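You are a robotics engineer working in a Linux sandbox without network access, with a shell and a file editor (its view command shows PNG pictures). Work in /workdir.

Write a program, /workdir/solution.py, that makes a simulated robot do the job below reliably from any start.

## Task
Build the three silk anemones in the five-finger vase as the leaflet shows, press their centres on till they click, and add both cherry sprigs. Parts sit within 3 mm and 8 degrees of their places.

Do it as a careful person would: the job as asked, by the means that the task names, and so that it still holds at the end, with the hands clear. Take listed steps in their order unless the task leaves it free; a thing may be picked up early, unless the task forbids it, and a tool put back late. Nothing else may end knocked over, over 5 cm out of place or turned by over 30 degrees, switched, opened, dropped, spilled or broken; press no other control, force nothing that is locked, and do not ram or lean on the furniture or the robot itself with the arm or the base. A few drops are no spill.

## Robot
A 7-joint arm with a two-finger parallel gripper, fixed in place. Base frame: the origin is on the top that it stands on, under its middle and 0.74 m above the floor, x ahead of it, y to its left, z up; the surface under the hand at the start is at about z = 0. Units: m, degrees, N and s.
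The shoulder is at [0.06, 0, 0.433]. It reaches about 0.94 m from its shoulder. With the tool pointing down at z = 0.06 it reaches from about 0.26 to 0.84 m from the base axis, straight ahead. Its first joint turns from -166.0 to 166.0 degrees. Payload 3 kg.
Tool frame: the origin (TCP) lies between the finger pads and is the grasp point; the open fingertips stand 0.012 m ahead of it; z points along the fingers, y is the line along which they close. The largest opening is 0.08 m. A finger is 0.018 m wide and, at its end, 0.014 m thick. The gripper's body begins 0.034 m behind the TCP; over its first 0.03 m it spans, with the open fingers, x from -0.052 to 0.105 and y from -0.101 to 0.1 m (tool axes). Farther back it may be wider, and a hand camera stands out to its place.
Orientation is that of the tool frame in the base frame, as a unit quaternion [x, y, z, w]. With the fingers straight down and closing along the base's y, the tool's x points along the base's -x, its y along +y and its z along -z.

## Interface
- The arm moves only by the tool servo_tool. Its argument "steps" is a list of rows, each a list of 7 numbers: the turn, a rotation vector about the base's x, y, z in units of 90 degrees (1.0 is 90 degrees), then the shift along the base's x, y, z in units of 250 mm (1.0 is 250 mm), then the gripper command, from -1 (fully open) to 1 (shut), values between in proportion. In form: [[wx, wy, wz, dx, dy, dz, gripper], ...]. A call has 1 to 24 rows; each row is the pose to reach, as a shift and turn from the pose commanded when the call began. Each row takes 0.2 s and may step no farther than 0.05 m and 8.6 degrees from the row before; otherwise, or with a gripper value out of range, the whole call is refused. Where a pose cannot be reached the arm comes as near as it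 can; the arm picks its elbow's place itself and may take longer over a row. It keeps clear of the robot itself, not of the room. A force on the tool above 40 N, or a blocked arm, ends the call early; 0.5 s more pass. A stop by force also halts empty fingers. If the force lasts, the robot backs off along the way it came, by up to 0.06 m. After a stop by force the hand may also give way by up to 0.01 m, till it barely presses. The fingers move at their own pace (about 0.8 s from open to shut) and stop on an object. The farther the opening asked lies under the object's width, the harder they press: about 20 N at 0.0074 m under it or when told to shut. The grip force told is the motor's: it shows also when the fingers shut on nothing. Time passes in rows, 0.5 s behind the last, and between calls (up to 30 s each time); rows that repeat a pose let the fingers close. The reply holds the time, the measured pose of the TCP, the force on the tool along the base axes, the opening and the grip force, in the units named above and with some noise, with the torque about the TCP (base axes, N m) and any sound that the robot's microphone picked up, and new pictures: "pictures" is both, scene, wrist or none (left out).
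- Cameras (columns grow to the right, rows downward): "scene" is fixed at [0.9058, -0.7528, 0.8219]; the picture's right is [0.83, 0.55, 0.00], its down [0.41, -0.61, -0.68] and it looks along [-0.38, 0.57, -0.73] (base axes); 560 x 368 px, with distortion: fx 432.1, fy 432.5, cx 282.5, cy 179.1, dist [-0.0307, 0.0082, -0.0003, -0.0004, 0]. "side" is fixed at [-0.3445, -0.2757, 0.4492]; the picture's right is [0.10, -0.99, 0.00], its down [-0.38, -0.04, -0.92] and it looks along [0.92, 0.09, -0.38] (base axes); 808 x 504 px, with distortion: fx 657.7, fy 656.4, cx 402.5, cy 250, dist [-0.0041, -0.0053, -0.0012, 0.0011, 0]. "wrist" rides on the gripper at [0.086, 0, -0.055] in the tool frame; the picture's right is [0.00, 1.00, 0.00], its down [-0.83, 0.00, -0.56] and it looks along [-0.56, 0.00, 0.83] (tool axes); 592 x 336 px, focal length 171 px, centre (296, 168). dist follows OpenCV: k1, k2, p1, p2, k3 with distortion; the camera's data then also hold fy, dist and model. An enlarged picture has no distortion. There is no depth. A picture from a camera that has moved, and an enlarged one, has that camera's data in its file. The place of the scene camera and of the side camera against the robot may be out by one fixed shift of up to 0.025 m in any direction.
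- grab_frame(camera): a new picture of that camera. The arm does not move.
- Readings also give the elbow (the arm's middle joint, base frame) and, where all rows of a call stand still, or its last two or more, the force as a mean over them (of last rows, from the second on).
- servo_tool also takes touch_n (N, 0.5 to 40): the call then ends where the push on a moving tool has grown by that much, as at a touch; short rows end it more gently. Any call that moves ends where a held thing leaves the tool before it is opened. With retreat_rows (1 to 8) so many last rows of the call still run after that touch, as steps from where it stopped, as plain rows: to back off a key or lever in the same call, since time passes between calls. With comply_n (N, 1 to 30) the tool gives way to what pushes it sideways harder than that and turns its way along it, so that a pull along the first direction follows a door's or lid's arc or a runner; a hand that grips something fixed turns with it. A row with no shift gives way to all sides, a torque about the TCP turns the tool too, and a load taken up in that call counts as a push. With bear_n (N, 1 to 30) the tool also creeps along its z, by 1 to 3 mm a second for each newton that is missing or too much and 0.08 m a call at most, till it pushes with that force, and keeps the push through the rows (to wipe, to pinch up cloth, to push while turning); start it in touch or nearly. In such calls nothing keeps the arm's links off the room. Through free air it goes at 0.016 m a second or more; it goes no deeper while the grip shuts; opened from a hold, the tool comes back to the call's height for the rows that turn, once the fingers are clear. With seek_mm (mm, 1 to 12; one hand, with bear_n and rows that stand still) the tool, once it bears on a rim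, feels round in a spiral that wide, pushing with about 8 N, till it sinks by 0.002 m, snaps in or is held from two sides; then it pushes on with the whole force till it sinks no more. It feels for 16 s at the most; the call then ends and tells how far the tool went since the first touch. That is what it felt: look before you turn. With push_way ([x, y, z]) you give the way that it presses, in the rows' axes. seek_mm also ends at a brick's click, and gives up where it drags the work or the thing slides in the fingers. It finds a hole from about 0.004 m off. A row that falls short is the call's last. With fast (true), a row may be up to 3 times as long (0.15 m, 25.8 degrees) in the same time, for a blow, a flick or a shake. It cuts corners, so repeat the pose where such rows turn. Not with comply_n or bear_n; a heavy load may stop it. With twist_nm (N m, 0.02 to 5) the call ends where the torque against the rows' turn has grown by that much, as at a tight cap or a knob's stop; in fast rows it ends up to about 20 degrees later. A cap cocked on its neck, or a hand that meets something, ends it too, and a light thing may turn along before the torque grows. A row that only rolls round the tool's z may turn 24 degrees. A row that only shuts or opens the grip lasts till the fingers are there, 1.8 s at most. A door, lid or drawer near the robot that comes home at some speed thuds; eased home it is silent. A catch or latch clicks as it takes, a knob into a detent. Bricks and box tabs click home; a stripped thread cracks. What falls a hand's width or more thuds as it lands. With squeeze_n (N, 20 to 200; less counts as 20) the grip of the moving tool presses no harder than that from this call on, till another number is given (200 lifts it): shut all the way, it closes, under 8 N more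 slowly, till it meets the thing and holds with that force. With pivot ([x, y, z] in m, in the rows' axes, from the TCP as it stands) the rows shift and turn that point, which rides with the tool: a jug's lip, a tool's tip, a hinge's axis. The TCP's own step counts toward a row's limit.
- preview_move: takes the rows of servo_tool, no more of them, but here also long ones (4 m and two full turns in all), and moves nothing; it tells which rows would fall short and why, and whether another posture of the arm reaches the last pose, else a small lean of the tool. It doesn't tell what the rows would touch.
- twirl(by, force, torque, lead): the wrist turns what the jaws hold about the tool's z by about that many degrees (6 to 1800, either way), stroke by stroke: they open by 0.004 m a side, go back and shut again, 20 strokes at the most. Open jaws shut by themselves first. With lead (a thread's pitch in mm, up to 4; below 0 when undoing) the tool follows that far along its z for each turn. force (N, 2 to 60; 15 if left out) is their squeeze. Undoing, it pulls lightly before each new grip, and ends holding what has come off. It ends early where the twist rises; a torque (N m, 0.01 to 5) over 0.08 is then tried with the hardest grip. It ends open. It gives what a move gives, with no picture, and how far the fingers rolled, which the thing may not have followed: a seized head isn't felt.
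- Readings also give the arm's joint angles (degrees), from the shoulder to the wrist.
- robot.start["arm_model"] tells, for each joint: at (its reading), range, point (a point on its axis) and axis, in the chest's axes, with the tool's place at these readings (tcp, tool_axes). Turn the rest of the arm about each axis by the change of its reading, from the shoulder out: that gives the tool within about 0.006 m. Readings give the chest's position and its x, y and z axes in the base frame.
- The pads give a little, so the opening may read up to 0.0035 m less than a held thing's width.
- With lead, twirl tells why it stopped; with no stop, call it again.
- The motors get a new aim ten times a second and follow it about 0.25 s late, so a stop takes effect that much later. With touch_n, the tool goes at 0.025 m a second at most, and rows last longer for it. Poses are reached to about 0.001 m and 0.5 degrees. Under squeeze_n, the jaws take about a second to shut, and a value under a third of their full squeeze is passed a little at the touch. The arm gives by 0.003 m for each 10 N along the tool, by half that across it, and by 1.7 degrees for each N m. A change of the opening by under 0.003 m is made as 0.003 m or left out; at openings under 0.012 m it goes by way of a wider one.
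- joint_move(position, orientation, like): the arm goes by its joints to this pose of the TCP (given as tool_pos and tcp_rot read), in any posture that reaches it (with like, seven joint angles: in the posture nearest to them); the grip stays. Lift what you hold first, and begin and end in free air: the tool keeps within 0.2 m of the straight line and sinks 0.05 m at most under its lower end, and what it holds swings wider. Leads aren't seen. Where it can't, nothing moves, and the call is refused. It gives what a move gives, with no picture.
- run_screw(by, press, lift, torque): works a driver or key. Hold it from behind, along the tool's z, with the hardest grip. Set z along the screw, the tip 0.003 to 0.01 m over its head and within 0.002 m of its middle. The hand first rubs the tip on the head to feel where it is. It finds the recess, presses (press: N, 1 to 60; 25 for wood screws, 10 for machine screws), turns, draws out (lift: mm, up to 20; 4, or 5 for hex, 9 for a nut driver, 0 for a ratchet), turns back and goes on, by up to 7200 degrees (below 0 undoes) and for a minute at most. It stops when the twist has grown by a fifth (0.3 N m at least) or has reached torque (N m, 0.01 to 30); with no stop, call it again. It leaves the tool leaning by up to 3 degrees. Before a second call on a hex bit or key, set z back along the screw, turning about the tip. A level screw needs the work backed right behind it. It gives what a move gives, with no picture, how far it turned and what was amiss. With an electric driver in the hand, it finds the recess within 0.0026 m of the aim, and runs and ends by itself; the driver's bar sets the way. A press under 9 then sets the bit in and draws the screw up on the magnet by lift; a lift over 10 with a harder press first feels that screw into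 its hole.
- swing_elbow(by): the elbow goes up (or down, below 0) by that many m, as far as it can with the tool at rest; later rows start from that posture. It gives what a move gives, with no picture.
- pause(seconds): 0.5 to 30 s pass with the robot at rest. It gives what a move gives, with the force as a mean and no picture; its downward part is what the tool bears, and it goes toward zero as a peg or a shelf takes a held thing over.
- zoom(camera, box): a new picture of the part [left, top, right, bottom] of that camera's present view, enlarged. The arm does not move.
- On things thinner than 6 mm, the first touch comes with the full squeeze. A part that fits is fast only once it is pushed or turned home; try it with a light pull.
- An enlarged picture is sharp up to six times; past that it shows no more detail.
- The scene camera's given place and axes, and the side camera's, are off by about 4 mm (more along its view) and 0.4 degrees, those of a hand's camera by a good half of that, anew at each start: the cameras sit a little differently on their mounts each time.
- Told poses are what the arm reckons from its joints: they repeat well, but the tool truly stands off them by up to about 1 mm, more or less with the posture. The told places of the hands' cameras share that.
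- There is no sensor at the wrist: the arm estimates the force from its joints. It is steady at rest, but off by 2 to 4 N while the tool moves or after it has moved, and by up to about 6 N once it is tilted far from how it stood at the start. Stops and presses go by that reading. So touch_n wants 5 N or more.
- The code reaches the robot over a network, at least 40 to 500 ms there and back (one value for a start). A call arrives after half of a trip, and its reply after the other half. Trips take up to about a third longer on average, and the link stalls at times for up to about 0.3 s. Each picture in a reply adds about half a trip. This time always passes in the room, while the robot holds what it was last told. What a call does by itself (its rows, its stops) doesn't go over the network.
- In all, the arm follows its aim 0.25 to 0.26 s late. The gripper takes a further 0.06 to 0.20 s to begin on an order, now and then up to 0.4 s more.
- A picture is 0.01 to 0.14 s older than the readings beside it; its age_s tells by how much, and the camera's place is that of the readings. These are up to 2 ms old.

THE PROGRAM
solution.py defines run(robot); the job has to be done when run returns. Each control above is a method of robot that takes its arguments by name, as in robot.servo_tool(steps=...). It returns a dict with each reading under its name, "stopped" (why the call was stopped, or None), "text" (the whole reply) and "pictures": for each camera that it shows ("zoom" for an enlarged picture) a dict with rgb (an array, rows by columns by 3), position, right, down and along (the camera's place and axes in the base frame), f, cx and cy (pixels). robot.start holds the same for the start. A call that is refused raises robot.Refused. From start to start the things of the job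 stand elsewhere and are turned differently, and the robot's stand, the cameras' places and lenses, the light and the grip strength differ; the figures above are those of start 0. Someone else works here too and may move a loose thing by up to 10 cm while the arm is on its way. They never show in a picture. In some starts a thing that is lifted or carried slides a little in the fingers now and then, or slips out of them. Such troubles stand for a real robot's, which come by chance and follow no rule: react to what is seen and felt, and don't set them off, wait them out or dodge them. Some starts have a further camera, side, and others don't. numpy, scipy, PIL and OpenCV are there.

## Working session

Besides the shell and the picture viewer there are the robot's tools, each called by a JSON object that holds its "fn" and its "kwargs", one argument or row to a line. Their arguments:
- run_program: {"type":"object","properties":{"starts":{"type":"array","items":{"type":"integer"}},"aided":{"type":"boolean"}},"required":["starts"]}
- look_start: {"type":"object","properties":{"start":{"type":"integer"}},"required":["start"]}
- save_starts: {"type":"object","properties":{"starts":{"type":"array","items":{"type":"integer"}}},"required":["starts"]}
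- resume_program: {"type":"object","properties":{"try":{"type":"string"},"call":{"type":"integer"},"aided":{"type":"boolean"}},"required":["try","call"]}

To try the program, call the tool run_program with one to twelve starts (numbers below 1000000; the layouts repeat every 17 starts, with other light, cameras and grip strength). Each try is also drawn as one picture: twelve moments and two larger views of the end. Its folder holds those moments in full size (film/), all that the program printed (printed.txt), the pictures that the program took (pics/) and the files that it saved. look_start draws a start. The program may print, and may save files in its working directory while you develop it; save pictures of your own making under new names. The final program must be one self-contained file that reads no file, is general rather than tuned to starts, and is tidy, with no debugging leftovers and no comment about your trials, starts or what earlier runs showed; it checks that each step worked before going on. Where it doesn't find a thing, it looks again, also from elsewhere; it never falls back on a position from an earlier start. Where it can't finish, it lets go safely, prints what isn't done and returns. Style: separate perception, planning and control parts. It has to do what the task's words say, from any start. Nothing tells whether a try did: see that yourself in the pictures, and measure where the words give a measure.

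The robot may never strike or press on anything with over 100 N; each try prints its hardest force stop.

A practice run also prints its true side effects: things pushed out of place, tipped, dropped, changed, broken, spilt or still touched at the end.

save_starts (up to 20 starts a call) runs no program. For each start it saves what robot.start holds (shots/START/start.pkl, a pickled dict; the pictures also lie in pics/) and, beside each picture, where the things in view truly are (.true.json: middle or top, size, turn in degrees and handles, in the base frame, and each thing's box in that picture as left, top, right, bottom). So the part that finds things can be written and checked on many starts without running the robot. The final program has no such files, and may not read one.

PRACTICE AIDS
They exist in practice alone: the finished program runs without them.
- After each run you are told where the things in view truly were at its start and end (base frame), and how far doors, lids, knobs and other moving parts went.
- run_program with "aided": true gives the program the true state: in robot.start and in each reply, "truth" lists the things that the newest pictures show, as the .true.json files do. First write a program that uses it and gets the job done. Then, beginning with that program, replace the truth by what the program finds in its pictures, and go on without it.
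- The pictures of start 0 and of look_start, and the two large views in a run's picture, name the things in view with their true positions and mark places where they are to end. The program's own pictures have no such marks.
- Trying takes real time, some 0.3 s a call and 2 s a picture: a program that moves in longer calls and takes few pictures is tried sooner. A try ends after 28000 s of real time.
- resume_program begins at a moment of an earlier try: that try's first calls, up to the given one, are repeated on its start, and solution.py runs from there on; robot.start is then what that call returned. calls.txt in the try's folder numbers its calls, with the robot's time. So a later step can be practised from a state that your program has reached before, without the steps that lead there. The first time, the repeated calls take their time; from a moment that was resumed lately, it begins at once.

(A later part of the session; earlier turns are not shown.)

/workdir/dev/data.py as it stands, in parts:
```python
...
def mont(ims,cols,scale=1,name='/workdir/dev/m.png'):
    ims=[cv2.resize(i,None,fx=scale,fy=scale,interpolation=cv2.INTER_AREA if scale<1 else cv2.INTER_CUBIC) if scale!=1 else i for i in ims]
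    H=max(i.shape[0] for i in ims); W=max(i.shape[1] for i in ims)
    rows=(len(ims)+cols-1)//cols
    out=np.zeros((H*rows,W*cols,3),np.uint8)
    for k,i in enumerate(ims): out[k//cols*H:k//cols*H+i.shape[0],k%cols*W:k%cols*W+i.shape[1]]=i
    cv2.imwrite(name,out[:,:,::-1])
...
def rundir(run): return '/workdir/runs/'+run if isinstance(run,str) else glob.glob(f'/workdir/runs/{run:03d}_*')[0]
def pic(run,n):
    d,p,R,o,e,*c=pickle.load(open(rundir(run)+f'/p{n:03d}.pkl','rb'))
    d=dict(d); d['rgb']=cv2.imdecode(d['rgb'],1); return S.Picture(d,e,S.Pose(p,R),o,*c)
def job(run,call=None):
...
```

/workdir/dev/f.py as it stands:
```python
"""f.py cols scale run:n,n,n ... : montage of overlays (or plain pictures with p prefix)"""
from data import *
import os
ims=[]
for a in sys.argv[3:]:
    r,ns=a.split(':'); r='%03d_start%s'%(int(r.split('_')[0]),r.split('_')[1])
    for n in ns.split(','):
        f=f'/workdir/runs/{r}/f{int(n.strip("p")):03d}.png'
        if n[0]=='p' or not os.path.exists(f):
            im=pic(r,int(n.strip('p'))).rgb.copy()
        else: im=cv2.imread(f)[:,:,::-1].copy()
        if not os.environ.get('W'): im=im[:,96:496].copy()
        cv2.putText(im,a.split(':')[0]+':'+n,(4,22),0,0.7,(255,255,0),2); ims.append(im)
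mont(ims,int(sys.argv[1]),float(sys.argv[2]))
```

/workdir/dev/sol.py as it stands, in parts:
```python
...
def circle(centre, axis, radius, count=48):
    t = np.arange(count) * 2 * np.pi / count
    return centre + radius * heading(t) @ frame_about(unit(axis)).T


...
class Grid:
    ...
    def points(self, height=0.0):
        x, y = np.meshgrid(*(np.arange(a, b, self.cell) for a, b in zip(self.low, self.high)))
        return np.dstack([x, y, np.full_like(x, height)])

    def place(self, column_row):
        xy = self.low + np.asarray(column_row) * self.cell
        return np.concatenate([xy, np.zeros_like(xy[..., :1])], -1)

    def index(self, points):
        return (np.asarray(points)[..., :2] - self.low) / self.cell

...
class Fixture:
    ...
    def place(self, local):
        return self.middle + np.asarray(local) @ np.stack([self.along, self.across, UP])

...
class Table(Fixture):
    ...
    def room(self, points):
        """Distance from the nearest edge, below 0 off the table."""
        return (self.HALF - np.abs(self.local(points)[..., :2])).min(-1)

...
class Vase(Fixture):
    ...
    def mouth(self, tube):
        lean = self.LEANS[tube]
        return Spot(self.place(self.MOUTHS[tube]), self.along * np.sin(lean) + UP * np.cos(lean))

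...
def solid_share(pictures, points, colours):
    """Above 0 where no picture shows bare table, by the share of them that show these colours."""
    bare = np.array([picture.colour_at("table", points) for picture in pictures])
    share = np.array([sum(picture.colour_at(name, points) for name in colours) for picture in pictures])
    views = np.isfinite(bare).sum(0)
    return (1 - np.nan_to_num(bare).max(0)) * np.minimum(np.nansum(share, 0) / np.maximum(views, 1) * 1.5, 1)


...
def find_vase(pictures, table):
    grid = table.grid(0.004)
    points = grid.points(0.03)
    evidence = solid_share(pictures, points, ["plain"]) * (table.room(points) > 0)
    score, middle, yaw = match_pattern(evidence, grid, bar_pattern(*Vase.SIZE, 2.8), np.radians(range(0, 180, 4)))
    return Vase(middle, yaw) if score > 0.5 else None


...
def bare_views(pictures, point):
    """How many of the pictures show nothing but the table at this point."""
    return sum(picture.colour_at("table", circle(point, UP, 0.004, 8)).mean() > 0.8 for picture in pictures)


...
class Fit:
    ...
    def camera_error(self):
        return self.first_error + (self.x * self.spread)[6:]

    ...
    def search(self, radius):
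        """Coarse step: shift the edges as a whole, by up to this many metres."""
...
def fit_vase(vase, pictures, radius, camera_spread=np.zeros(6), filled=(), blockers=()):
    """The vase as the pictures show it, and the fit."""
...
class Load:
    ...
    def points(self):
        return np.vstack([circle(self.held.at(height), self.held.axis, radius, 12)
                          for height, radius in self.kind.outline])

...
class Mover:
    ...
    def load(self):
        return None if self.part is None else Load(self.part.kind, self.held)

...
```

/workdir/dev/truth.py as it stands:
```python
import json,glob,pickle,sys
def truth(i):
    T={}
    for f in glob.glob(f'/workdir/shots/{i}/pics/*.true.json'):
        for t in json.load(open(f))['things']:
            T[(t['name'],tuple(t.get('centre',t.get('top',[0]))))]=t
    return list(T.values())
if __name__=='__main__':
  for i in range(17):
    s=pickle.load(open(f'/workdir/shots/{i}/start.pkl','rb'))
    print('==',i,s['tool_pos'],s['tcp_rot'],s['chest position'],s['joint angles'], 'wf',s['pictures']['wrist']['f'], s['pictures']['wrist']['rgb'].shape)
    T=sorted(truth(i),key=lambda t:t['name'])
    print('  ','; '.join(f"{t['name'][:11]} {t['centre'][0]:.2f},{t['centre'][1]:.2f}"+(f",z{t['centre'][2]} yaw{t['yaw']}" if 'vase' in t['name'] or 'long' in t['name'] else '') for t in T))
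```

View /workdir/dev/m.png

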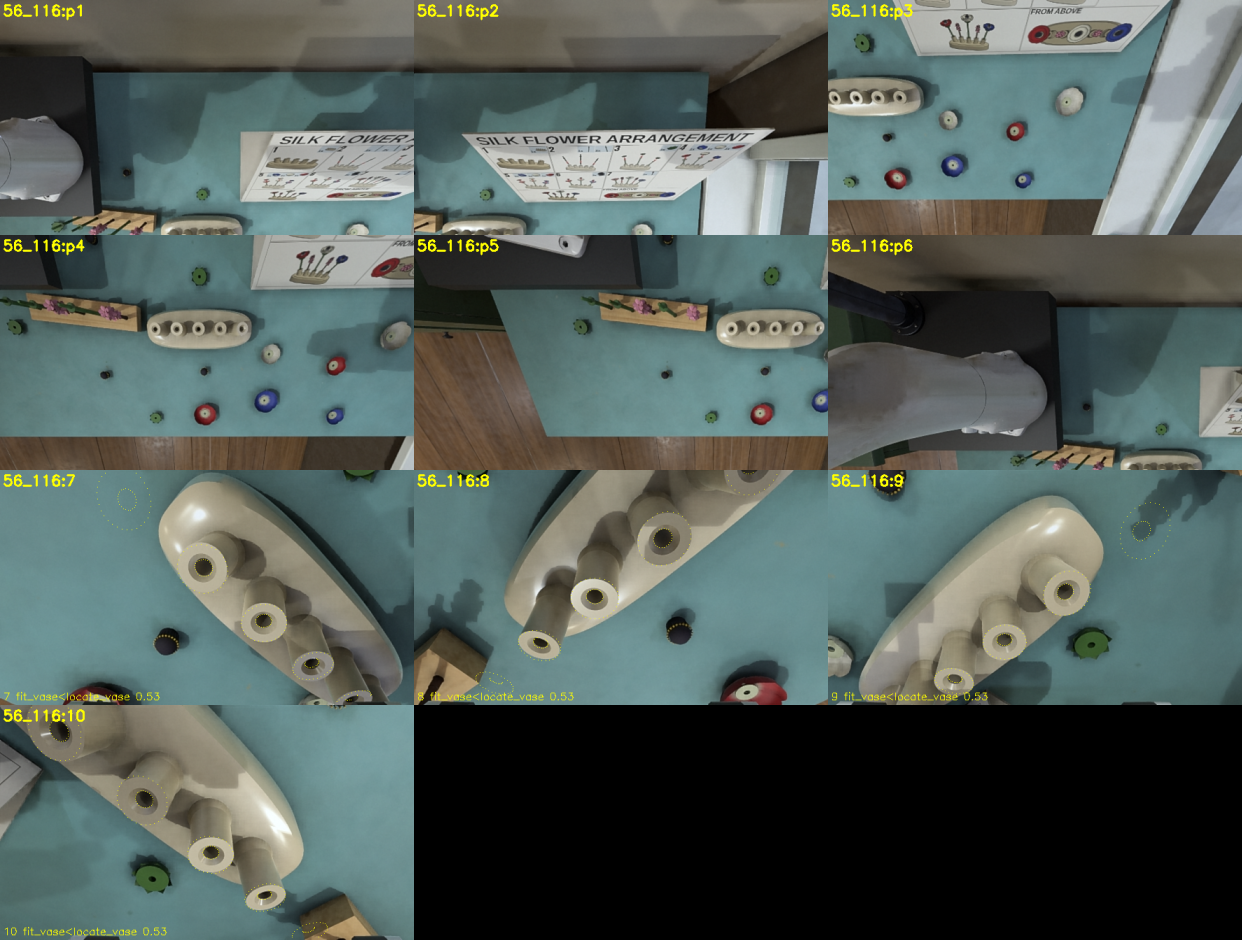

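```bash
cd /workdir/dev; cat > t1.py <<'E'
from data import *
run='056_start116'
ps=[pic(run,n) for n in range(1,7)]
j=job(run); t=j.scene.table
v=S.find_vase(ps,t); print(v.middle, np.degrees(v.yaw))
import glob
st=pickle.load(open(sorted(glob.glob(rundir(run)+'/state*'))[0],'rb')); print(st['vase'], st['rack'])
grid=t.grid(0.004); points=grid.points(0.03)
ev=S.solid_share(ps,points,['plain'])*(t.room(points)>0)
im=np.dstack([np.clip(ev,0,1)*255]*3).astype(np.uint8)
im=cv2.resize(im,None,fx=4,fy=4,interpolation=0)
for p in v.place([(x,y,0) for x in (-0.11,0.11) for y in (-0.038,0.038)]):
    u=grid.index(p)*4; cv2.circle(im,(int(u[0]),int(u[1])),3,(255,0,0),-1)
mont([im[::-1]],1,0.8)
E
python3 t1.py; grep -v 'fit_fallen\|fit_at' ../runs/056_start116/log.txt | sed -n 1,30p | cut -c1-200
```

```text
[ 0.39404257 -0.19592191  0.        ] 0.010126935541489251
(array([ 0.40403332, -0.18649821,  0.        ]), np.float64(-0.0020538976676635393)) (array([ 0.15575125, -0.1649919 ,  0.        ]), np.float64(3.0723975100141883))
[22]   fit fit_vase<locate_vase [7, 8, 9, 10] sup 0.53 vis 4.05 [9.98 9.42 0.  ] [ 0.    0.   -0.13] [0.46 0.54 0.53 0.57] [-0.2  -1.25 -1.23] [-0.41  0.15  0.12]
[24] survey -> calyx [397. -98.]; centre [ 405. -286.]; red large ring [ 407. -399.]; calyx [ 274. -409.]; white small ring [ 559. -247.]; red small ring [ 719. -274.]; centre [ 162. -296.]; centre [1
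[24] pick centre [191.47 -35.73   0.  ] pitch 20 cost 6.10 q [-35.  45.  36. 160.  97. -26.  84.]
[38] pick -> w 15.3 held [-1.48  0.25 20.95] [-0.34 -0.   -0.94]
[38] set_down !! centre
[51] find !! dark centre [0.41 0.   0.01]
[59] examine [110.84  -0.96   0.  ]
[66] FALLEN centre None 0.3
[66] examine [409.14   3.32   0.  ]
[73] FALLEN centre (array([410.11,   2.09,  10.15]), array([0., 0., 1.])) 0.74
[73] find -> True
[73] do_step 2 long stem green cpu 34
[73] pick long stem [ 199.65 -168.03    6.  ] pitch -30 cost 0.28 q [-50.  -7.  -1. 168.  -0.  49.   0.]
[85] pick -> w 4.9 held [-71.77   0.3  125.33] [ 0.5  -0.   -0.87]
[96]   fit fit_part<fit_held_rod [22] sup 0.74 vis 0.80 [ 0.01 -0.27 -0.21] [-0.02  0.24  0.  ]
[96] measure_held -> 0.7 w 4.9 held [-71.23   0.06 125.41] [ 0.5  -0.   -0.87]
[97]   fit fit_mouth<measure_entry [23] sup 0.86 vis 0.99 [ 0.81 -0.14  0.01] [0. 0. 0.]
[102] SHOWN 1.0 0.0
[103]    ~ stopped in row 5: TOUCH F [-0.8  0.4 -0.5]
[103] DEPTH long stem 2 10.3 28.3
[104] !! insert false
[109]   fit fit_part<fit_held_rod [25] sup 0.51 vis 0.81 [ 0.19 -0.34  0.03] [-0.1  -1.57  0.  ]
[109] !! slid 4.6 w 4.9 held [-74.46  -0.06 123.44] [ 0.52 -0.   -0.85]
[111]   fit fit_part<fit_held_rod [26] sup 0.50 vis 0.81 [ 0.17  0.14 -0.19] [0.02 0.02 0.  ]
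[111] !! slid 4.4 w 4.9 held [-71.14   0.05 124.98] [ 0.5  -0.   -0.87]
[113]   fit fit_part<fit_held_rod [27] sup 0.60 vis 0.82 [0.27 0.04 0.33] [-0.14  0.02  0.  ]
[113] measure_held -> 0.7 w 4.9 held [-70.82   0.39 125.34] [ 0.5  -0.   -0.87]
[114]   fit fit_mouth<measure_entry [28] sup 0.85 vis 1.00 [ 0.5  -0.22 -0.  ] [0. 0. 0.]
[121] SHOWN 0.875 0.0
[122]    ~ stopped in row 6: TOUCH F [-1.4 -0.6 -0.5]
```

View /workdir/dev/m.png

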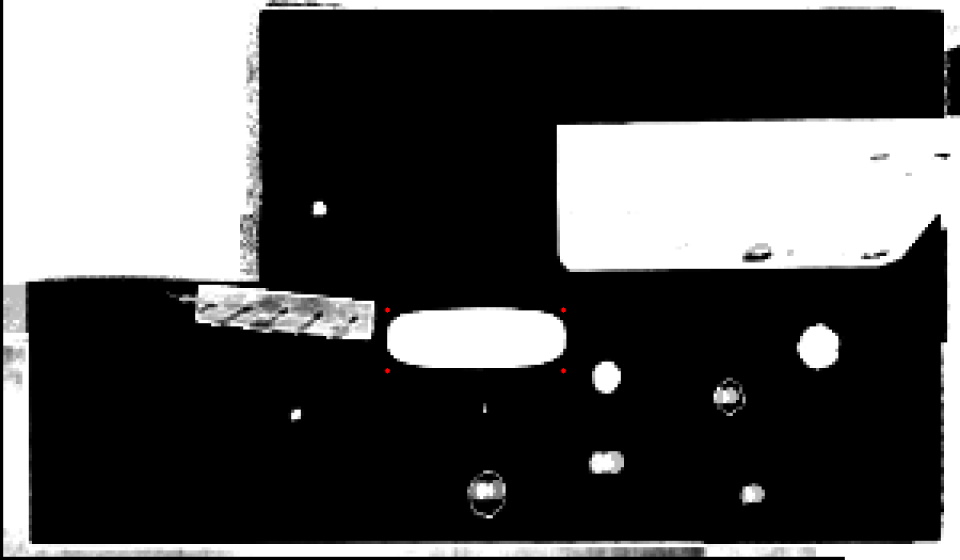

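```bash
cd /workdir/runs; grep -h DEPTH 05[0-6]_*/log.txt | grep 'stem\|sprig' | awk '{k=$3" "$4; r=$(NF-1); d=$NF; printf "%s %d\n", ($3=="sprig"?"sprig":k), (d-r)/2}' | sort | uniq -c | sort -k2,3 -k4n | awk '{printf "%s | ", $0} END {print ""}' | tr -s ' '; echo; grep -h 'fit_vase' 05[0-6]_*/log.txt | sed 's/.*sup \([0-9.]*\) .*\] \(\[[0-9. ]*\]\) \[.*/\1 \2/' | awk '{print $1}' | sort | uniq -c | tr -s ' ' | tr '\n' '|'; echo; grep -n 'def least_depth' -A12 ../dev/src/*.py | cut -d- -f3-; grep -H 'fit_vase' 05[0-6]_*/log.txt | awk '{for(i=1;i<=NF;i++) if($i=="sup" && $(i+1)<0.7) print}' | cut -c1-200
```

```text
 23 long stem 0 | 1 long stem 8 | 5 long stem 9 | 47 short stem 0 | 1 short stem 1 | 42 sprig 0 | 1 sprig 1 | 2 sprig 2 | 

 1 0.05| 1 0.06| 1 0.53| 1 0.69| 1 0.74| 2 0.82| 3 0.85| 8 0.86| 7 0.87| 1 0.89| 1 [1053]| 1 [1336]| 1 [212]| 1 [899]|
../dev/src/34_plans.py:99:def least_depth(kind):
    """How far the part's foot has to be under its entry before it may be let go."""
    return 0.011 if kind in RODS else 0.0025 if kind in (SMALL_RING, CENTRE) else 0.005


def repeats(turns, failed):
    """How many of the failed rotations each of these is like; endless for one that has failed twice."""
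    traces = np.einsum("aij,bij->ab", turns, np.reshape(failed, (-1, 3, 3)))
    return np.where((traces > 2.96).sum(1) < 2, (traces > 2.4).sum(1), np.inf)


def crowding(gap, roomy):
    return np.maximum(0, 1 - gap / roomy) ** 2
053_start97/log.txt:[21]   fit fit_vase<locate_vase [7, 8, 9, 10] sup 0.05 vis 4.23 [-5.46 -2.44  0.  ] [0.   0.   0.84] [0.03 0.02 0.05 0.08] [-0.63  2.59  1.26] [-0.04 -0.1  -0.06]
053_start97/log.txt:[44]   fit fit_vase<locate_vase [17, 18, 19, 20] sup 0.69 vis 4.22 [0.8  0.19 0.  ] [ 0.    0.   -1.62] [0.51 0.66 0.86 0.73] [ 1.22 -2.68  2.29] [ 0.01 -0.64  1.16]
056_start116/log.txt:[22]   fit fit_vase<locate_vase [7, 8, 9, 10] sup 0.53 vis 4.05 [9.98 9.42 0.  ] [ 0.    0.   -0.13] [0.46 0.54 0.53 0.57] [-0.2  -1.25 -1.23] [-0.41  0.15  0.12]
056_start116/log.txt:[212]   fit fit_vase<locate_vase [53, 54] sup 0.50 vis 4.46 [-1.34  1.92  0.  ] [ 0.    0.   -0.83] [0.21 0.8 ]
056_start116/log.txt:[899]   fit fit_vase<locate_vase [194, 195] sup 0.30 vis 3.44 [-0.77  2.61  0.  ] [ 0.    0.   -0.54] [0.44 0.16]
056_start116/log.txt:[1053]   fit fit_vase<locate_vase [213, 214] sup 0.21 vis 3.47 [-0.21  4.76  0.  ] [ 0.   0.  -1.9] [0.11 0.33]
056_start116/log.txt:[1336]   fit fit_vase<locate_vase [250, 251] sup 0.24 vis 3.44 [-1.25  2.11  0.  ] [ 0.    0.   -0.17] [0.2  0.29]
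056_start117/log.txt:[24]   fit fit_vase<locate_vase [7, 8, 9, 10] sup 0.06 vis 4.17 [ 8.88 -1.03  0.  ] [0.   0.   1.07] [0.   0.1  0.04 0.09] [-2.45 -0.86 -1.78] [ 0.14 -0.11 -0.02]
```

```bash
cd /workdir; cat dev/src/34_plans.py
```

```text
# ======================================================================================
# Planning: views, grasps and placings
# ======================================================================================

YAWS = np.radians(np.arange(0.0, 360.0, 10.0))
HOVER = 0.045
FINE_DEPTHS = np.linspace(0.0, 0.0013, 4)


@dataclass
class Plan:
    """A pose in free air with its posture, and the pose that the hand goes on to from there."""
    cost: float
    q: np.ndarray
    ready: Pose
    work: Pose


@dataclass
class Grasp:
    """The tool's rotations that take a part, and where it will lie in tool axes: for all of them or for each."""
    held: Spot
    turns: np.ndarray


def pose_holding(held, target, near):
    """The tool's pose that puts a spot given in tool axes on the target, turned least from near."""
    axis = near @ held.axis
    R = turn(unit(np.cross(axis, target.axis)) * np.radians(angle_between(axis, target.axis))) @ near
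    return Pose(target.foot - R @ held.foot, R)


def up_in_tool(pitch):
    return UP @ tool_rotation(0.0, pitch)


def pitch_of(held):
    """The tool's pitch at which the held part stands upright."""
    return np.degrees(np.arctan2(-held.axis[0], -held.axis[2]))


def pad_stretch(pitch, height):
    """The two ends of the pads' stretch that lies this high over their lowest corner, in tool axes."""
    pad = sheet(np.array([-0.009, 0, -0.009]), [0.018, 0, 0], [0, 0, 0.021], 0.0005)
    above = pad @ up_in_tool(pitch)
    stretch = pad[np.abs(above - above.min() - height) < 0.0004]
    return stretch[[stretch[:, 0].argmin(), stretch[:, 0].argmax()]]


def grasps_of(part):
    """The ways to take a part that stands upright, lies on its side or is upside down."""
    kind, spot = part.kind, part.spot
    if spot.axis[2] > 0.5:
        return [Grasp(Spot(-up_in_tool(pitch) * (kind.hold + 0.012 * np.cos(np.radians(pitch))
                                                 + 0.009 * abs(np.sin(np.radians(pitch)))), up_in_tool(pitch)),
                      tool_rotation(YAWS, pitch, spot.axis))
                for pitch in (0, -10, 10, -20, 20, -30, -40, -44, -48) + (30, 40) * (kind in RODS)]
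    if spot.axis[2] < -0.5:
        ways = [(pitch, tool_rotation(YAWS, pitch, -spot.axis)) for pitch in (-45, -35, 0)]
    else:
        yaw = np.arctan2(spot.axis[1], spot.axis[0])
        ways = [(pitch, tool_rotation([yaw + side], pitch)) for pitch in (-45, -30, -15, 0, 20) for side in (0, np.pi)]
    height = np.clip(spot.at(kind.waist)[2] - 0.001, 0.002, 0.009)
    return [Grasp(Spot(pad_stretch(pitch, height).mean(0) - spot.axis @ turns[0] * kind.waist, spot.axis @ turns[0]),
                  turns) for pitch, turns in ways]


def edge_grasps_of(part):
    """Ways to take a small part with the very edges of the pads; only good for moving it on the table."""
    kind, found = part.kind, []
    height = np.clip(part.spot.at(kind.waist)[2] - 0.002, 0.002, 0.005)
    for beyond, pitch in product((-0.002, 0.12 * kind.radius, 0.25 * kind.radius), (0, -20, 20, -35, -48, -54, 27)):
        ends, turns = pad_stretch(pitch, height), tool_rotation(YAWS, pitch)
        axes = part.spot.axis @ turns
        found += [Grasp(Spot(end + unit(end - other) * beyond - axes * kind.waist, axes), turns)
                  for end, other in (ends, ends[::-1])]
    return [] if kind in RODS else found


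def release_pitch(kind, held):
    """The tool's pitch for leaving a part on the table: a rod lying, the rest so that they end upright."""
    pitch = pitch_of(held)
    if kind in RODS:
        return np.clip(pitch - np.copysign(90, pitch), -45, 25)
    return 45 if pitch > 55 else np.clip(pitch, -45, 25)


def lowest_height(up):
    """The tool's height at which the hand is just clear of the table; up is given in tool axes."""
    return 0.002 - (hand_boxes(0.0)[:, CORNERS, np.arange(3)] @ up).min()


def open_width(kind):
    return min(0.08, max(0.024, kind.widths[1] + 0.012))


def least_depth(kind):
    """How far the part's foot has to be under its entry before it may be let go."""
    return 0.011 if kind in RODS else 0.0025 if kind in (SMALL_RING, CENTRE) else 0.005


def repeats(turns, failed):
    """How many of the failed rotations each of these is like; endless for one that has failed twice."""
    traces = np.einsum("aij,bij->ab", turns, np.reshape(failed, (-1, 3, 3)))
    return np.where((traces > 2.96).sum(1) < 2, (traces > 2.4).sum(1), np.inf)


def crowding(gap, roomy):
    return np.maximum(0, 1 - gap / roomy) ** 2


class Planner:
    """Chooses among the ways to hold the hand: in reach, clear of things, with a free view."""

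    def __init__(self, kinematics, mount):
        self.kin, self.mount = kinematics, mount

    def _best(self, space, ready, work, costs, opening, near):
        best = None
        for i in np.argsort(costs):
            if not np.isfinite(costs[i]) or (best and costs[i] >= best.cost - 0.05):
                break
            poses = [Pose(pose.p[i], pose.R[i]) for pose in (ready, work) if pose]
            posture = space.posture(poses, opening, near)
            if posture and (best is None or costs[i] + posture[0] < best.cost):
                best = Plan(costs[i] + posture[0], posture[1], poses[0], poses[-1])
        return best

    def _sight(self, space, poses, target):
        return space.sight_gap(poses.p + poses.R @ self.mount.p, target)

    def overhead(self, space, under, target, outward, near, opening, load):
        """The camera high over a place, or as near it as the arm reaches well, aimed at the target
        with the picture's long side along outward."""
        rel = (under - self.kin.shoulder) * [1, 1, 0]
        aside = rel - outward * (rel @ outward)
        rel = aside + outward * max(rel @ outward, np.sqrt(max(0.3 ** 2 - aside @ aside, 0)))
        under = self.kin.shoulder * [1, 1, 0] + unit(rel) * min(np.linalg.norm(rel), 0.6)
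        yaw = np.arctan2(outward[1], outward[0]) + np.radians([90, -90, 90, -90])
        eyes = under + np.outer([0.47, 0.47, 0.52, 0.52], UP)
        sight = target - eyes
        R = tool_rotation(yaw, np.degrees(np.arctan2(np.sum(sight * heading(yaw), 1), -sight[:, 2])) - 20)
        poses = Pose(eyes - R @ self.mount.p, R)
        costs = np.where(space.hand_gap(poses, opening, load) > 0.02, 0.0, np.inf)
        return self._best(space, poses, None, costs, opening, near)

    def view(self, space, target, distance, yaws, slants, near, opening, load, costs):
        """A pose that shows the target from one of these yaws, each at its cost, and slants (degrees from upright)."""
        aheads = (35, 25, 45)     # of the line of sight, against the tool's axis
        yaw, slant, ahead = (a.ravel() for a in np.meshgrid(yaws, slants, aheads, indexing="ij"))
        R = tool_rotation(yaw, slant - ahead)
        eyes = target + distance * (UP * np.cos(np.radians(slant))[:, None]
                                    - heading(yaw) * np.sin(np.radians(slant))[:, None])
        poses = Pose(eyes - R @ self.mount.p, R)
        sight = np.array([space.sight_gap(eye[None], eye + 0.8 * (target - eye))[0] for eye in eyes])
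        costs = (np.repeat(costs, len(slants) * len(aheads)) + 2 * crowding(sight, 0.02)
                 + 0.01 * (np.abs(slant - slants[0]) + np.abs(ahead - aheads[0])))
        free = (space.hand_gap(poses, opening, load) > 0.02) & (sight > 0)
        return self._best(space, poses, None, np.where(free, costs, np.inf), opening, near)

    def grasp(self, space, part, grasp, near, failed=()):
        """The hand over the part and round it; the space holds everything but the part."""
        kind, spot, R = part.kind, part.spot, grasp.turns
        work = Pose(spot.foot - apply(R, grasp.held.foot), R)
        back = np.broadcast_to(spot.axis, work.p.shape) if part.sunk else unit(UP - R[:, :, 2])
        ready, opening = work.shifted(back * HOVER), open_width(kind)
        gaps = np.min([space.hand_gap(work.shifted(back * HOVER * share), opening, low_pads=True)
                       for share in (0, 0.5, 1)], 0)
        seen = spot.at(0.05 if kind is SPRIG else kind.height - 0.006) + UP * 0.004
        costs = 3 * crowding(gaps, 0.02) + 2 * repeats(R, failed) + sum(
            2 * crowding(self._sight(space, poses, seen), 0.012) for poses in (ready, work))
        return self._best(space, ready, work, np.where(gaps > 0.003, costs, np.inf), opening, near)

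    def _waiting(self, kind, held):
        """Where the entry lies in tool axes while the part waits, so that the camera looks down on it
        past the part."""
        eye = self.mount.p - held.foot
        height = eye @ held.axis
        out = np.linalg.norm(eye - height * held.axis)
        wait = max(0.018 if kind in RODS else 0.025, 0.75 * out - height)
        aside = 0.0
        for above, radius in ((0, 0.008),) if kind in RODS else kind.outline:
            share = (above + wait) / (height + wait)
            if share < 0.8:
                aside = max(aside, (radius + 0.007 - out * share) / (1 - share))
        return held.foot - held.axis * wait + unit(eye - height * held.axis) * aside, wait

    def placing(self, space, kind, held, entry, depths, near, failed, squeeze):
        """The held part near an entry (a pin's tip or a tube's mouth), and as deep as it may go.

        Depths are those of its foot under the entry: the least at which it may be let go, and where
        it sits home. The opened fingers may come closer to things than they should by squeeze.
        """
        R = frame_about(entry.axis) @ turn(YAWS[:, None] * UP) @ frame_about(held.axis).T
        level, (waiting, wait) = Pose(entry.foot - R @ held.foot, R), self._waiting(kind, held)
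        ready, width, load = Pose(entry.foot - R @ waiting, R), open_width(kind), Load(kind, held)

        def gaps_at(deep, opening):
            return space.hand_gap(level.shifted(-entry.axis * deep), opening)
        gaps = np.min([space.hand_gap(poses, width, load) for poses in (ready, level.shifted(entry.axis * wait))]
                      + [gaps_at(deep, width) + squeeze for deep in (-wait / 2, depths[0])], 0)
        depth, goes = np.full(len(YAWS), -1.0), gaps > 0.001
        for deep, opening, room in ([(deep, np.mean(kind.widths), 0.001) for deep in depths[0] + FINE_DEPTHS]
                                    + [(deep, width, 0.005) for deep in np.linspace(*depths, 5)[1:]]):
            goes &= gaps_at(deep, opening) > room
            depth[goes] = deep
        sight = np.minimum(*(self._sight(space, ready, target)
                             for target in (entry.at(0.004), ready.p + R @ held.foot)))
        costs = (3 * crowding(gaps, 0.015) + (depths[1] - depth) * 20 + 3 * crowding(sight, 0.008) + 8 * (sight < 0.002)
                 + crowding(self._sight(space, level, entry.at(0.004)), 0.008) + 3 * repeats(R, failed))
        work = level.shifted(-entry.axis * depth[:, None])
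        return self._best(space, ready, work, np.where(depth > 0, costs, np.inf), width, near)

    def pressing(self, space, top, near):
        """The shut fingertips over a top, and on it."""
        for pitch in (0, -10, 10, -20, -30):
            R = tool_rotation(YAWS, pitch, top.axis)
            work = Pose(top.at(-0.009) + R[:, :, 2] * -0.021, R)
            ready = work.shifted(top.axis * 0.04)
            gaps = np.minimum(space.hand_gap(ready, 0.0), space.hand_gap(work, 0.0))
            costs = 3 * crowding(gaps, 0.015) + 3 * crowding(self._sight(space, ready, top.at(0.004)), 0.008)
            plan = self._best(space, ready, work, np.where(gaps > 0.002, costs, np.inf), 0.0, near)
            if plan:
                return plan
        return None

    def setting_down(self, space, table, kind, held, near):
        """The held part over a free place well inside the table, and as low there as the hand goes."""
        pitch, here = release_pitch(kind, held), self.kin.forward(near).p
        up, load = up_in_tool(pitch), Load(kind, held)
        height = max(0.001 - (load.points @ up).min(), lowest_height(up))
        places = table.grid(0.03).points().reshape(-1, 3)
        reach = np.linalg.norm((places - self.kin.shoulder)[:, :2], axis=1)
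        free = (cdist(places, space.spheres[:, :3]) - space.spheres[:, 3]).min(1)
        costs = (4 * crowding(free, 0.13) + 6 * crowding(table.room(places), 0.22) + ((reach - 0.52) / 0.2) ** 2
                 + np.linalg.norm(places - here, axis=1))
        R = tool_rotation(YAWS, pitch)
        for place in places[np.argsort(costs)[:12]]:
            work = Pose(np.tile(place + UP * height, (len(YAWS), 1)), R)
            gaps = space.hand_gap(work.shifted(UP * 0.015), open_width(kind), load)
            plan = self._best(space, work.shifted(UP * HOVER), work,
                              np.where(gaps > 0.012, crowding(gaps, 0.02), np.inf), open_width(kind), near)
            if plan:
                return plan
        return None
```

```bash
cd /workdir/dev; cat > t1.py <<'E'
from data import *
import glob,re,os,time
np.set_printoptions(precision=2,suppress=True)
for run in sorted(glob.glob('/workdir/runs/05[3-6]_*')):
    run=os.path.basename(run)
    L=[l for l in open(rundir(run)+'/log.txt') if 'fit_vase<' in l]
    L=[l for l in L if len(re.search(r'locate_vase \[(.*?)\]',l)[1].split(','))==4]
    if not L: continue
    ns=[int(x) for x in re.search(r'locate_vase \[(.*?)\]',L[-1])[1].split(',')]
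    t=job(run).scene.table
    ps=[pic(run,n) for n in ns]
    ov=[pic(run,n) for n in range(ns[0]-6,ns[0])]
    v=S.find_vase(ov,t)
    out=[]
    for k in range(3):
        v,fit=S.fit_vase(v,ps,0.012 if k==0 else 0.004,np.array([0.003]*3+[0.3]*3))
        out.append(f"{fit.support:.2f} {min(fit.supports):.2f} {fit.camera_error[:3]*1e3}{np.degrees(fit.camera_error[3:])}" if k!=1 else f"{fit.support:.2f}")
    print(run[4:],*out,[S.bare_views(ps,v.mouth(t).foot) for t in range(5)])
E
python3 t1.py
```

```text
start100 0.86 0.84 [-1.23 -0.13 -3.6 ][-0.02  0.01  0.01] 0.86 0.86 0.84 [-1.26 -0.14 -3.6 ][-0.02  0.02 -0.  ] [np.int64(0), np.int64(0), np.int64(0), np.int64(0), np.int64(0)]
start101 0.88 0.87 [-1.42 -1.16  4.69][-0.06  0.1   0.09] 0.87 0.87 0.87 [-1.43 -1.16  4.69][-0.06  0.11  0.09] [np.int64(0), np.int64(0), np.int64(0), np.int64(0), np.int64(0)]
start102 0.87 0.86 [1.11 0.62 1.88][-0.14 -0.09  0.02] 0.87 0.87 0.86 [1.35 0.61 1.88][-0.14 -0.18  0.14] [np.int64(0), np.int64(0), np.int64(0), np.int64(0), np.int64(0)]
start103 0.87 0.84 [ 1.4  -0.99 -0.87][-0.29  0.   -0.04] 0.87 0.87 0.84 [ 1.37 -1.02 -0.87][-0.3   0.01 -0.06] [np.int64(0), np.int64(0), np.int64(0), np.int64(0), np.int64(0)]
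start104 0.86 0.84 [-2.43 -1.06  0.76][-0.08 -0.21  0.02] 0.86 0.86 0.84 [-2.11 -1.08  0.76][-0.09 -0.33  0.18] [np.int64(0), np.int64(0), np.int64(0), np.int64(0), np.int64(0)]
start105 0.85 0.82 [ 0.79 -0.78 -0.59][ 0.11  0.12 -0.03] 0.85 0.85 0.82 [ 0.58 -0.77 -0.59][ 0.11  0.19 -0.14] [np.int64(0), np.int64(0), np.int64(0), np.int64(0), np.int64(0)]
start106 0.88 0.87 [ 1.71 -0.98  4.78][-0.05 -0.03 -0.02] 0.88 0.88 0.86 [ 1.76 -1.    4.79][-0.06 -0.05  0.  ] [np.int64(0), np.int64(0), np.int64(0), np.int64(0), np.int64(0)]
start107 0.86 0.85 [0.9  1.45 0.4 ][ 0.18 -0.11 -0.33] 0.86 0.86 0.84 [0.89 1.44 0.41][ 0.18 -0.11 -0.36] [np.int64(0), np.int64(0), np.int64(0), np.int64(0), np.int64(0)]
start108 0.85 0.82 [-0.89 -0.1   4.  ][0.12 0.   0.13] 0.85 0.85 0.82 [-0.67 -0.1   3.99][ 0.12 -0.09  0.28] [np.int64(0), np.int64(0), np.int64(0), np.int64(0), np.int64(0)]
start97 0.70 0.53 [ 1.31 -2.68  2.32][ 0.01 -0.68  1.21] 0.72 0.72 0.40 [ 2.45 -2.47  2.65][ 0.06 -1.2   1.86] [np.int64(0), np.int64(0), np.int64(0), np.int64(0), np.int64(0)]
start98 0.86 0.84 [ 0.63 -2.61  1.22][ 0.01 -0.05 -0.09] 0.86 0.86 0.85 [ 0.54 -2.61  1.22][ 0.01 -0.01 -0.15] [np.int64(0), np.int64(0), np.int64(0), np.int64(0), np.int64(0)]
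start99 0.87 0.85 [ 0.85  0.01 -0.31][0.02 0.06 0.06] 0.87 0.87 0.85 [ 0.92  0.01 -0.31][0.02 0.04 0.11] [np.int64(0), np.int64(0), np.int64(0), np.int64(0), np.int64(0)]
start109 0.89 0.87 [1.82 2.12 3.86][-0.16  0.01 -0.05] 0.89 0.89 0.87 [1.78 2.12 3.86][-0.16  0.02 -0.08] [np.int64(0), np.int64(0), np.int64(0), np.int64(0), np.int64(0)]
start110 0.87 0.86 [ 0.07  0.94 -0.96][0.28 0.14 0.15] 0.87 0.87 0.86 [ 0.19  0.96 -0.96][0.29 0.09 0.23] [np.int64(0), np.int64(0), np.int64(0), np.int64(0), np.int64(0)]
start111 0.86 0.82 [1.66 2.26 4.34][0.12 0.16 0.12] 0.85 0.85 0.82 [1.74 2.29 4.34][0.14 0.13 0.2 ] [np.int64(0), np.int64(0), np.int64(0), np.int64(0), np.int64(0)]
start112 0.82 0.80 [ 0.47  0.02 -0.89][0.18 0.02 0.02] 0.82 0.82 0.80 [ 0.5   0.04 -0.88][0.18 0.   0.03] [np.int64(0), np.int64(0), np.int64(0), np.int64(0), np.int64(0)]
start113 0.86 0.82 [0.89 0.66 6.38][0.03 0.23 0.2 ] 0.86 0.86 0.83 [0.89 0.66 6.38][0.03 0.23 0.22] [np.int64(0), np.int64(0), np.int64(0), np.int64(0), np.int64(0)]
start114 0.86 0.85 [-1.94 -0.23  4.25][ 0.09 -0.2  -0.12] 0.87 0.86 0.85 [-1.96 -0.23  4.25][ 0.09 -0.19 -0.15] [np.int64(0), np.int64(0), np.int64(0), np.int64(0), np.int64(0)]
start115 0.86 0.85 [-0.8  -1.16  1.54][-0.14  0.   -0.02] 0.86 0.86 0.85 [-0.89 -1.17  1.54][-0.15  0.04 -0.07] [np.int64(0), np.int64(0), np.int64(0), np.int64(0), np.int64(0)]
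start116 0.53 0.43 [-0.22 -1.49 -1.32][-0.51  0.15  0.12] 0.53 0.55 0.44 [-0.49 -2.35 -1.58][-0.86  0.25  0.2 ] [np.int64(3), np.int64(0), np.int64(0), np.int64(0), np.int64(0)]
start117 0.82 0.79 [ 0.35 -1.08  0.98][0.12 0.14 0.07] 0.81 0.81 0.79 [ 0.27 -1.07  0.97][0.13 0.17 0.06] [np.int64(0), np.int64(0), np.int64(0), np.int64(0), np.int64(0)]
start118 0.86 0.86 [-0.94  1.37 -1.38][-0.06  0.18  0.06] 0.86 0.86 0.86 [-1.12  1.37 -1.38][-0.05  0.24 -0.02] [np.int64(0), np.int64(0), np.int64(0), np.int64(0), np.int64(0)]
start119 0.87 0.85 [-1.82  1.69 -2.85][-0.1   0.16  0.16] 0.87 0.87 0.84 [-1.87  1.66 -2.85][-0.11  0.18  0.2 ] [np.int64(0), np.int64(0), np.int64(0), np.int64(0), np.int64(0)]
start120 0.85 0.83 [ 0.45 -3.07  1.45][-0.27 -0.18 -0.1 ] 0.85 0.85 0.83 [ 0.52 -3.09  1.45][-0.27 -0.21 -0.08] [np.int64(0), np.int64(0), np.int64(0), np.int64(0), np.int64(0)]
```

```bash
cd /workdir/dev; W=1 python3 f.py 2 0.9 53_97:17,18,19,20; grep -v 'fit_fallen\|fit_at' ../runs/053_start97/log.txt | sed -n 1,12p | cut -c1-200; sed -n 22,48p ../runs/053_start97/calls.txt | cut -c1-150
```

```text
[21]   fit fit_vase<locate_vase [7, 8, 9, 10] sup 0.05 vis 4.23 [-5.46 -2.44  0.  ] [0.   0.   0.84] [0.03 0.02 0.05 0.08] [-0.63  2.59  1.26] [-0.04 -0.1  -0.06]
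[21] !! locate_vase false
[44]   fit fit_vase<locate_vase [17, 18, 19, 20] sup 0.69 vis 4.22 [0.8  0.19 0.  ] [ 0.    0.   -1.62] [0.51 0.66 0.86 0.73] [ 1.22 -2.68  2.29] [ 0.01 -0.64  1.16]
[48] survey -> calyx [298. -47.]; calyx [ 427. -216.]; centre [ 292. -335.]; centre [ 339. -337.]; red small ring [ 529. -365.]; calyx [ 232. -263.]; white large ring [ 604. -224.]; blue large ring [ 
[48] pick calyx [298.09 -47.33   0.  ] pitch -20 cost 10.72 q [ 20.  30. -22. 162. 156.  33.  16.]
[59] pick -> w 25.3 held [-5.58 -0.17 15.2 ] [ 0.34 -0.   -0.94]
[59] set_down !! calyx
[67] find !! green calyx [ 0.51 -0.12  0.01]
[73] examine [ 508.01 -120.07    0.  ]
[79] FALLEN calyx None 0.3
[79] look_again !!
[93] look_again -> calyx [ 427. -216.]; centre [ 292. -335.]; centre [ 339. -337.]; red small ring [ 529. -365.]; calyx [ 232. -263.]; white large ring [ 604. -224.]; blue large ring [ 703. -200.]; bl
22 44.2 s joint_move
23 47.1 s joint_move
24 49.9 s joint_move
25 52.8 s joint_move
26 53.3 s zoom
27 56.1 s joint_move
28 56.6 s zoom
29 58.5 s joint_move
30 59.0 s zoom
31 61.4 s joint_move
32 62.0 s zoom
33 64.4 s joint_move
34 65.0 s zoom
35 68.1 s joint_move
36 68.7 s zoom
37 73.7 s joint_move
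38 74.2 s zoom
39 77.2 s joint_move
40 77.7 s zoom
41 82.4 s joint_move
42 82.9 s zoom
43 85.9 s joint_move
44 86.5 s zoom
45 90.5 s joint_move
46 92.4 s joint_move
47 93.9 s joint_move
48 94.5 s zoom
```

View /workdir/dev/m.png

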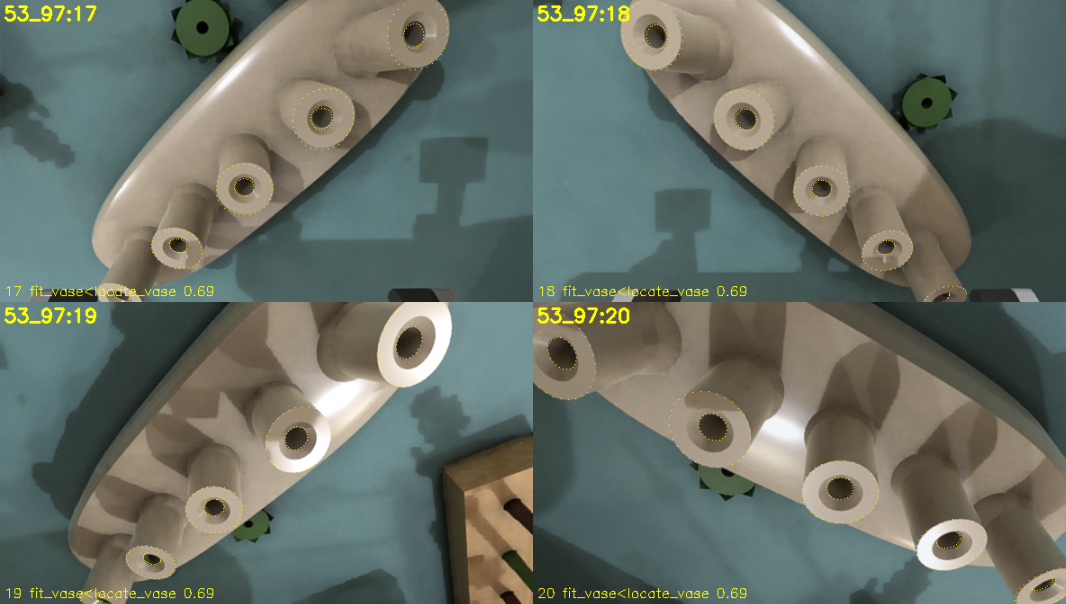

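```bash
cd /workdir/dev; cat > t1.py <<'E'
from data import *
import glob,re,os,time
np.set_printoptions(precision=2,suppress=True)
run='053_start97'
t=job(run).scene.table
v0=S.find_vase([pic(run,n) for n in range(11,17)],t); print(v0)
for ns in ([17],[18],[19],[20],[17,18],[18,19],[19,20],[18,19,20],[17,18,19],[17,19,20]):
    ps=[pic(run,n) for n in ns]
    v,fit=S.fit_vase(v0,ps,0.012,np.array([0.003]*3+[0.3]*3))
    print(ns,v.middle*1e3,np.degrees(v.yaw).round(2),np.round(fit.supports,2),fit.camera_error[:3]*1e3,np.degrees(fit.camera_error[3:]))
E
python3 t1.py; grep -i 'vase' ../runs/053_start97/*.txt | grep -v '^../runs/053_start97/log' | head; ls ../runs/053_start97 | grep -v '^[pf][0-9]\|^state'
```

```text
Vase(middle=array([ 0.36, -0.07,  0.  ]), yaw=np.float64(1.7718771792296841))
[17] [361.89 -64.58   0.  ] 101.31 [0.86] [-0.08 -1.48  3.15] [0.12 0.01 0.01]
[18] [361.13 -63.87   0.  ] 101.35 [0.85] [ 0.01 -1.6   3.32] [0.01 0.1  0.05]
[19] [361.19 -64.99   0.  ] 101.23 [0.87] [ 0.04 -2.38  2.51] [0.26 0.01 0.01]
[20] [361.65 -65.74   0.  ] 101.33 [0.89] [-0.07 -1.87  2.82] [0.35 0.11 0.07]
[17, 18] [361.4  -64.69   0.  ] 101.33 [0.86 0.86] [-0.62 -2.13  3.06] [-0.    0.09  0.05]
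[18, 19] [360.58 -64.79   0.  ] 101.36 [0.85 0.88] [-0.27 -2.46  2.87] [0.06 0.19 0.04]
[19, 20] [361.76 -64.78   0.  ] 101.33 [0.88 0.87] [-0.63 -2.81  2.35] [0.22 0.08 0.  ]
[18, 19, 20] [361.16 -65.26   0.  ] 100.27 [0.83 0.74 0.86] [ 0.26 -1.72  2.63] [ 0.41 -0.24  0.95]
[17, 18, 19] [360.97 -64.46   0.  ] 101.0 [0.85 0.62 0.83] [-0.98 -3.29  2.83] [-0.29  0.27  0.39]
[17, 19, 20] [360.73 -64.86   0.  ] 99.53 [0.86 0.84 0.87] [ 1.6  -1.53  2.71] [ 0.42 -0.95  1.54]
../runs/053_start97/printed.txt:Done: three anemones and two sprigs stand in the vase.
calls.txt
film
film.png
log.txt
pics
printed.txt
solution.py
```

```bash
cd /workdir/dev; cat truth.py | head -20; cat > t1.py <<'E'
from data import *
import glob,re,os,time
np.set_printoptions(precision=2,suppress=True)
res={}
for run in sorted(glob.glob('/workdir/runs/05[3-6]_*')+glob.glob('/workdir/runs/04[5-9]_*')):
    run=os.path.basename(run)
    if not os.path.exists(rundir(run)+'/log.txt'): continue
    L=[l for l in open(rundir(run)+'/log.txt') if 'fit_vase<' in l]
    L=[l for l in L if len(re.search(r'locate_vase \[(.*?)\]',l)[1].split(','))==4]
    if not L or not os.path.exists(rundir(run)+'/p007.pkl') or '116' in run: continue
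    ns=[int(x) for x in re.search(r'locate_vase \[(.*?)\]',L[-1])[1].split(',')]
    t=job(run).scene.table
    ov=[pic(run,n) for n in range(ns[0]-6,ns[0])]
    v0=S.find_vase(ov,t)
    single=np.mean([np.degrees(S.fit_vase(v0,[pic(run,n)],0.012,np.array([0.003]*3+[0.1]*3))[0].yaw) for n in ns])
    out=[]
    for a in (0.3,0.12,0.06):
        v,fit=S.fit_vase(v0,[pic(run,n) for n in ns],0.012,np.array([0.003]*3+[a]*3))
        out.append(f"| {fit.support:.2f} {min(fit.supports):.2f} {np.degrees(v.yaw)-single:5.2f} {np.abs(np.degrees(fit.camera_error[3:])).max():.2f}")
    print(run[4:],*out)
E
python3 t1.py
```

```text
import json,glob,pickle,sys
def truth(i):
    T={}
    for f in glob.glob(f'/workdir/shots/{i}/pics/*.true.json'):
        for t in json.load(open(f))['things']:
            T[(t['name'],tuple(t.get('centre',t.get('top',[0]))))]=t
    return list(T.values())
if __name__=='__main__':
  for i in range(17):
    s=pickle.load(open(f'/workdir/shots/{i}/start.pkl','rb'))
    print('==',i,s['tool_pos'],s['tcp_rot'],s['chest position'],s['joint angles'], 'wf',s['pictures']['wrist']['f'], s['pictures']['wrist']['rgb'].shape)
    T=sorted(truth(i),key=lambda t:t['name'])
    print('  ','; '.join(f"{t['name'][:11]} {t['centre'][0]:.2f},{t['centre'][1]:.2f}"+(f",z{t['centre'][2]} yaw{t['yaw']}" if 'vase' in t['name'] or 'long' in t['name'] else '') for t in T))
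start85 | 0.87 0.86 -0.04 0.16 | 0.87 0.87 -0.04 0.14 | 0.87 0.87 -0.03 0.10
start86 | 0.84 0.83  0.09 0.07 | 0.84 0.82  0.02 0.04 | 0.84 0.82  0.01 0.03
start87 | 0.86 0.84 -0.03 0.12 | 0.86 0.84 -0.01 0.10 | 0.86 0.84 -0.01 0.07
start88 | 0.85 0.83  0.12 0.08 | 0.86 0.84  0.06 0.06 | 0.85 0.84  0.04 0.03
start89 | 0.88 0.86  0.15 0.13 | 0.89 0.86  0.03 0.07 | 0.88 0.86  0.01 0.05
start90 | 0.82 0.80  0.24 0.19 | 0.81 0.79  0.18 0.12 | 0.81 0.79  0.13 0.07
start91 | 0.85 0.82 -0.08 0.07 | 0.85 0.82 -0.03 0.04 | 0.85 0.81 -0.03 0.02
start92 | 0.87 0.86 -0.16 0.35 | 0.87 0.85 -0.11 0.28 | 0.86 0.85 -0.06 0.15
start93 | 0.87 0.86 -0.10 0.24 | 0.87 0.86 -0.09 0.20 | 0.87 0.86 -0.06 0.12
start94 | 0.83 0.80 -0.06 0.15 | 0.82 0.80 -0.02 0.13 | 0.82 0.79 -0.02 0.08
start95 | 0.85 0.84 -0.14 0.14 | 0.85 0.84 -0.09 0.12 | 0.85 0.84 -0.07 0.09
start96 | 0.87 0.84  0.56 0.43 | 0.86 0.84  0.29 0.21 | 0.86 0.83  0.14 0.08
start100 | 0.86 0.84 -0.03 0.02 | 0.86 0.84 -0.03 0.02 | 0.86 0.85 -0.02 0.01
start101 | 0.88 0.87 -0.02 0.10 | 0.88 0.87 -0.00 0.09 | 0.87 0.87  0.01 0.06
start102 | 0.87 0.86 -0.01 0.14 | 0.87 0.86  0.04 0.12 | 0.87 0.86  0.04 0.09
start103 | 0.87 0.84  0.02 0.29 | 0.87 0.83 -0.00 0.26 | 0.87 0.83 -0.01 0.18
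start104 | 0.86 0.84 -0.10 0.21 | 0.86 0.84  0.00 0.12 | 0.86 0.84  0.00 0.06
start105 | 0.85 0.82  0.04 0.12 | 0.85 0.82 -0.03 0.10 | 0.85 0.82 -0.03 0.07
start106 | 0.88 0.87  0.04 0.05 | 0.88 0.87  0.04 0.05 | 0.89 0.88  0.03 0.03
start107 | 0.86 0.85  0.29 0.33 | 0.85 0.85  0.21 0.25 | 0.86 0.85  0.13 0.15
start108 | 0.85 0.82 -0.07 0.13 | 0.85 0.82  0.02 0.11 | 0.85 0.83  0.04 0.08
start97 | 0.70 0.53 -1.48 1.21 | 0.65 0.58 -0.38 0.37 | 0.62 0.54 -0.05 0.10
start98 | 0.86 0.84  0.03 0.09 | 0.86 0.84 -0.02 0.05 | 0.86 0.84 -0.04 0.03
start99 | 0.87 0.85 -0.05 0.06 | 0.87 0.85 -0.03 0.05 | 0.87 0.85 -0.02 0.02
start109 | 0.89 0.87  0.04 0.16 | 0.88 0.87  0.00 0.13 | 0.89 0.88 -0.00 0.09
start110 | 0.87 0.86 -0.12 0.28 | 0.87 0.86 -0.07 0.25 | 0.87 0.86 -0.03 0.16
start111 | 0.86 0.82 -0.02 0.16 | 0.86 0.82  0.01 0.12 | 0.84 0.83  0.04 0.07
start112 | 0.82 0.80 -0.02 0.18 | 0.82 0.79 -0.02 0.15 | 0.82 0.78 -0.02 0.09
start113 | 0.86 0.82 -0.21 0.23 | 0.85 0.81 -0.18 0.19 | 0.86 0.82 -0.15 0.11
start114 | 0.86 0.85  0.03 0.20 | 0.86 0.84  0.01 0.15 | 0.87 0.84 -0.01 0.09
start115 | 0.86 0.85 -0.00 0.14 | 0.86 0.85 -0.02 0.13 | 0.86 0.84 -0.02 0.09
start117 | 0.82 0.79 -0.02 0.14 | 0.82 0.79 -0.03 0.11 | 0.81 0.79 -0.02 0.08
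start118 | 0.86 0.86 -0.02 0.18 | 0.86 0.85 -0.05 0.13 | 0.86 0.85 -0.04 0.08
start119 | 0.87 0.85 -0.11 0.16 | 0.87 0.85 -0.05 0.12 | 0.87 0.85 -0.03 0.06
start120 | 0.85 0.83  0.07 0.27 | 0.85 0.83  0.07 0.24 | 0.85 0.83  0.05 0.16
```

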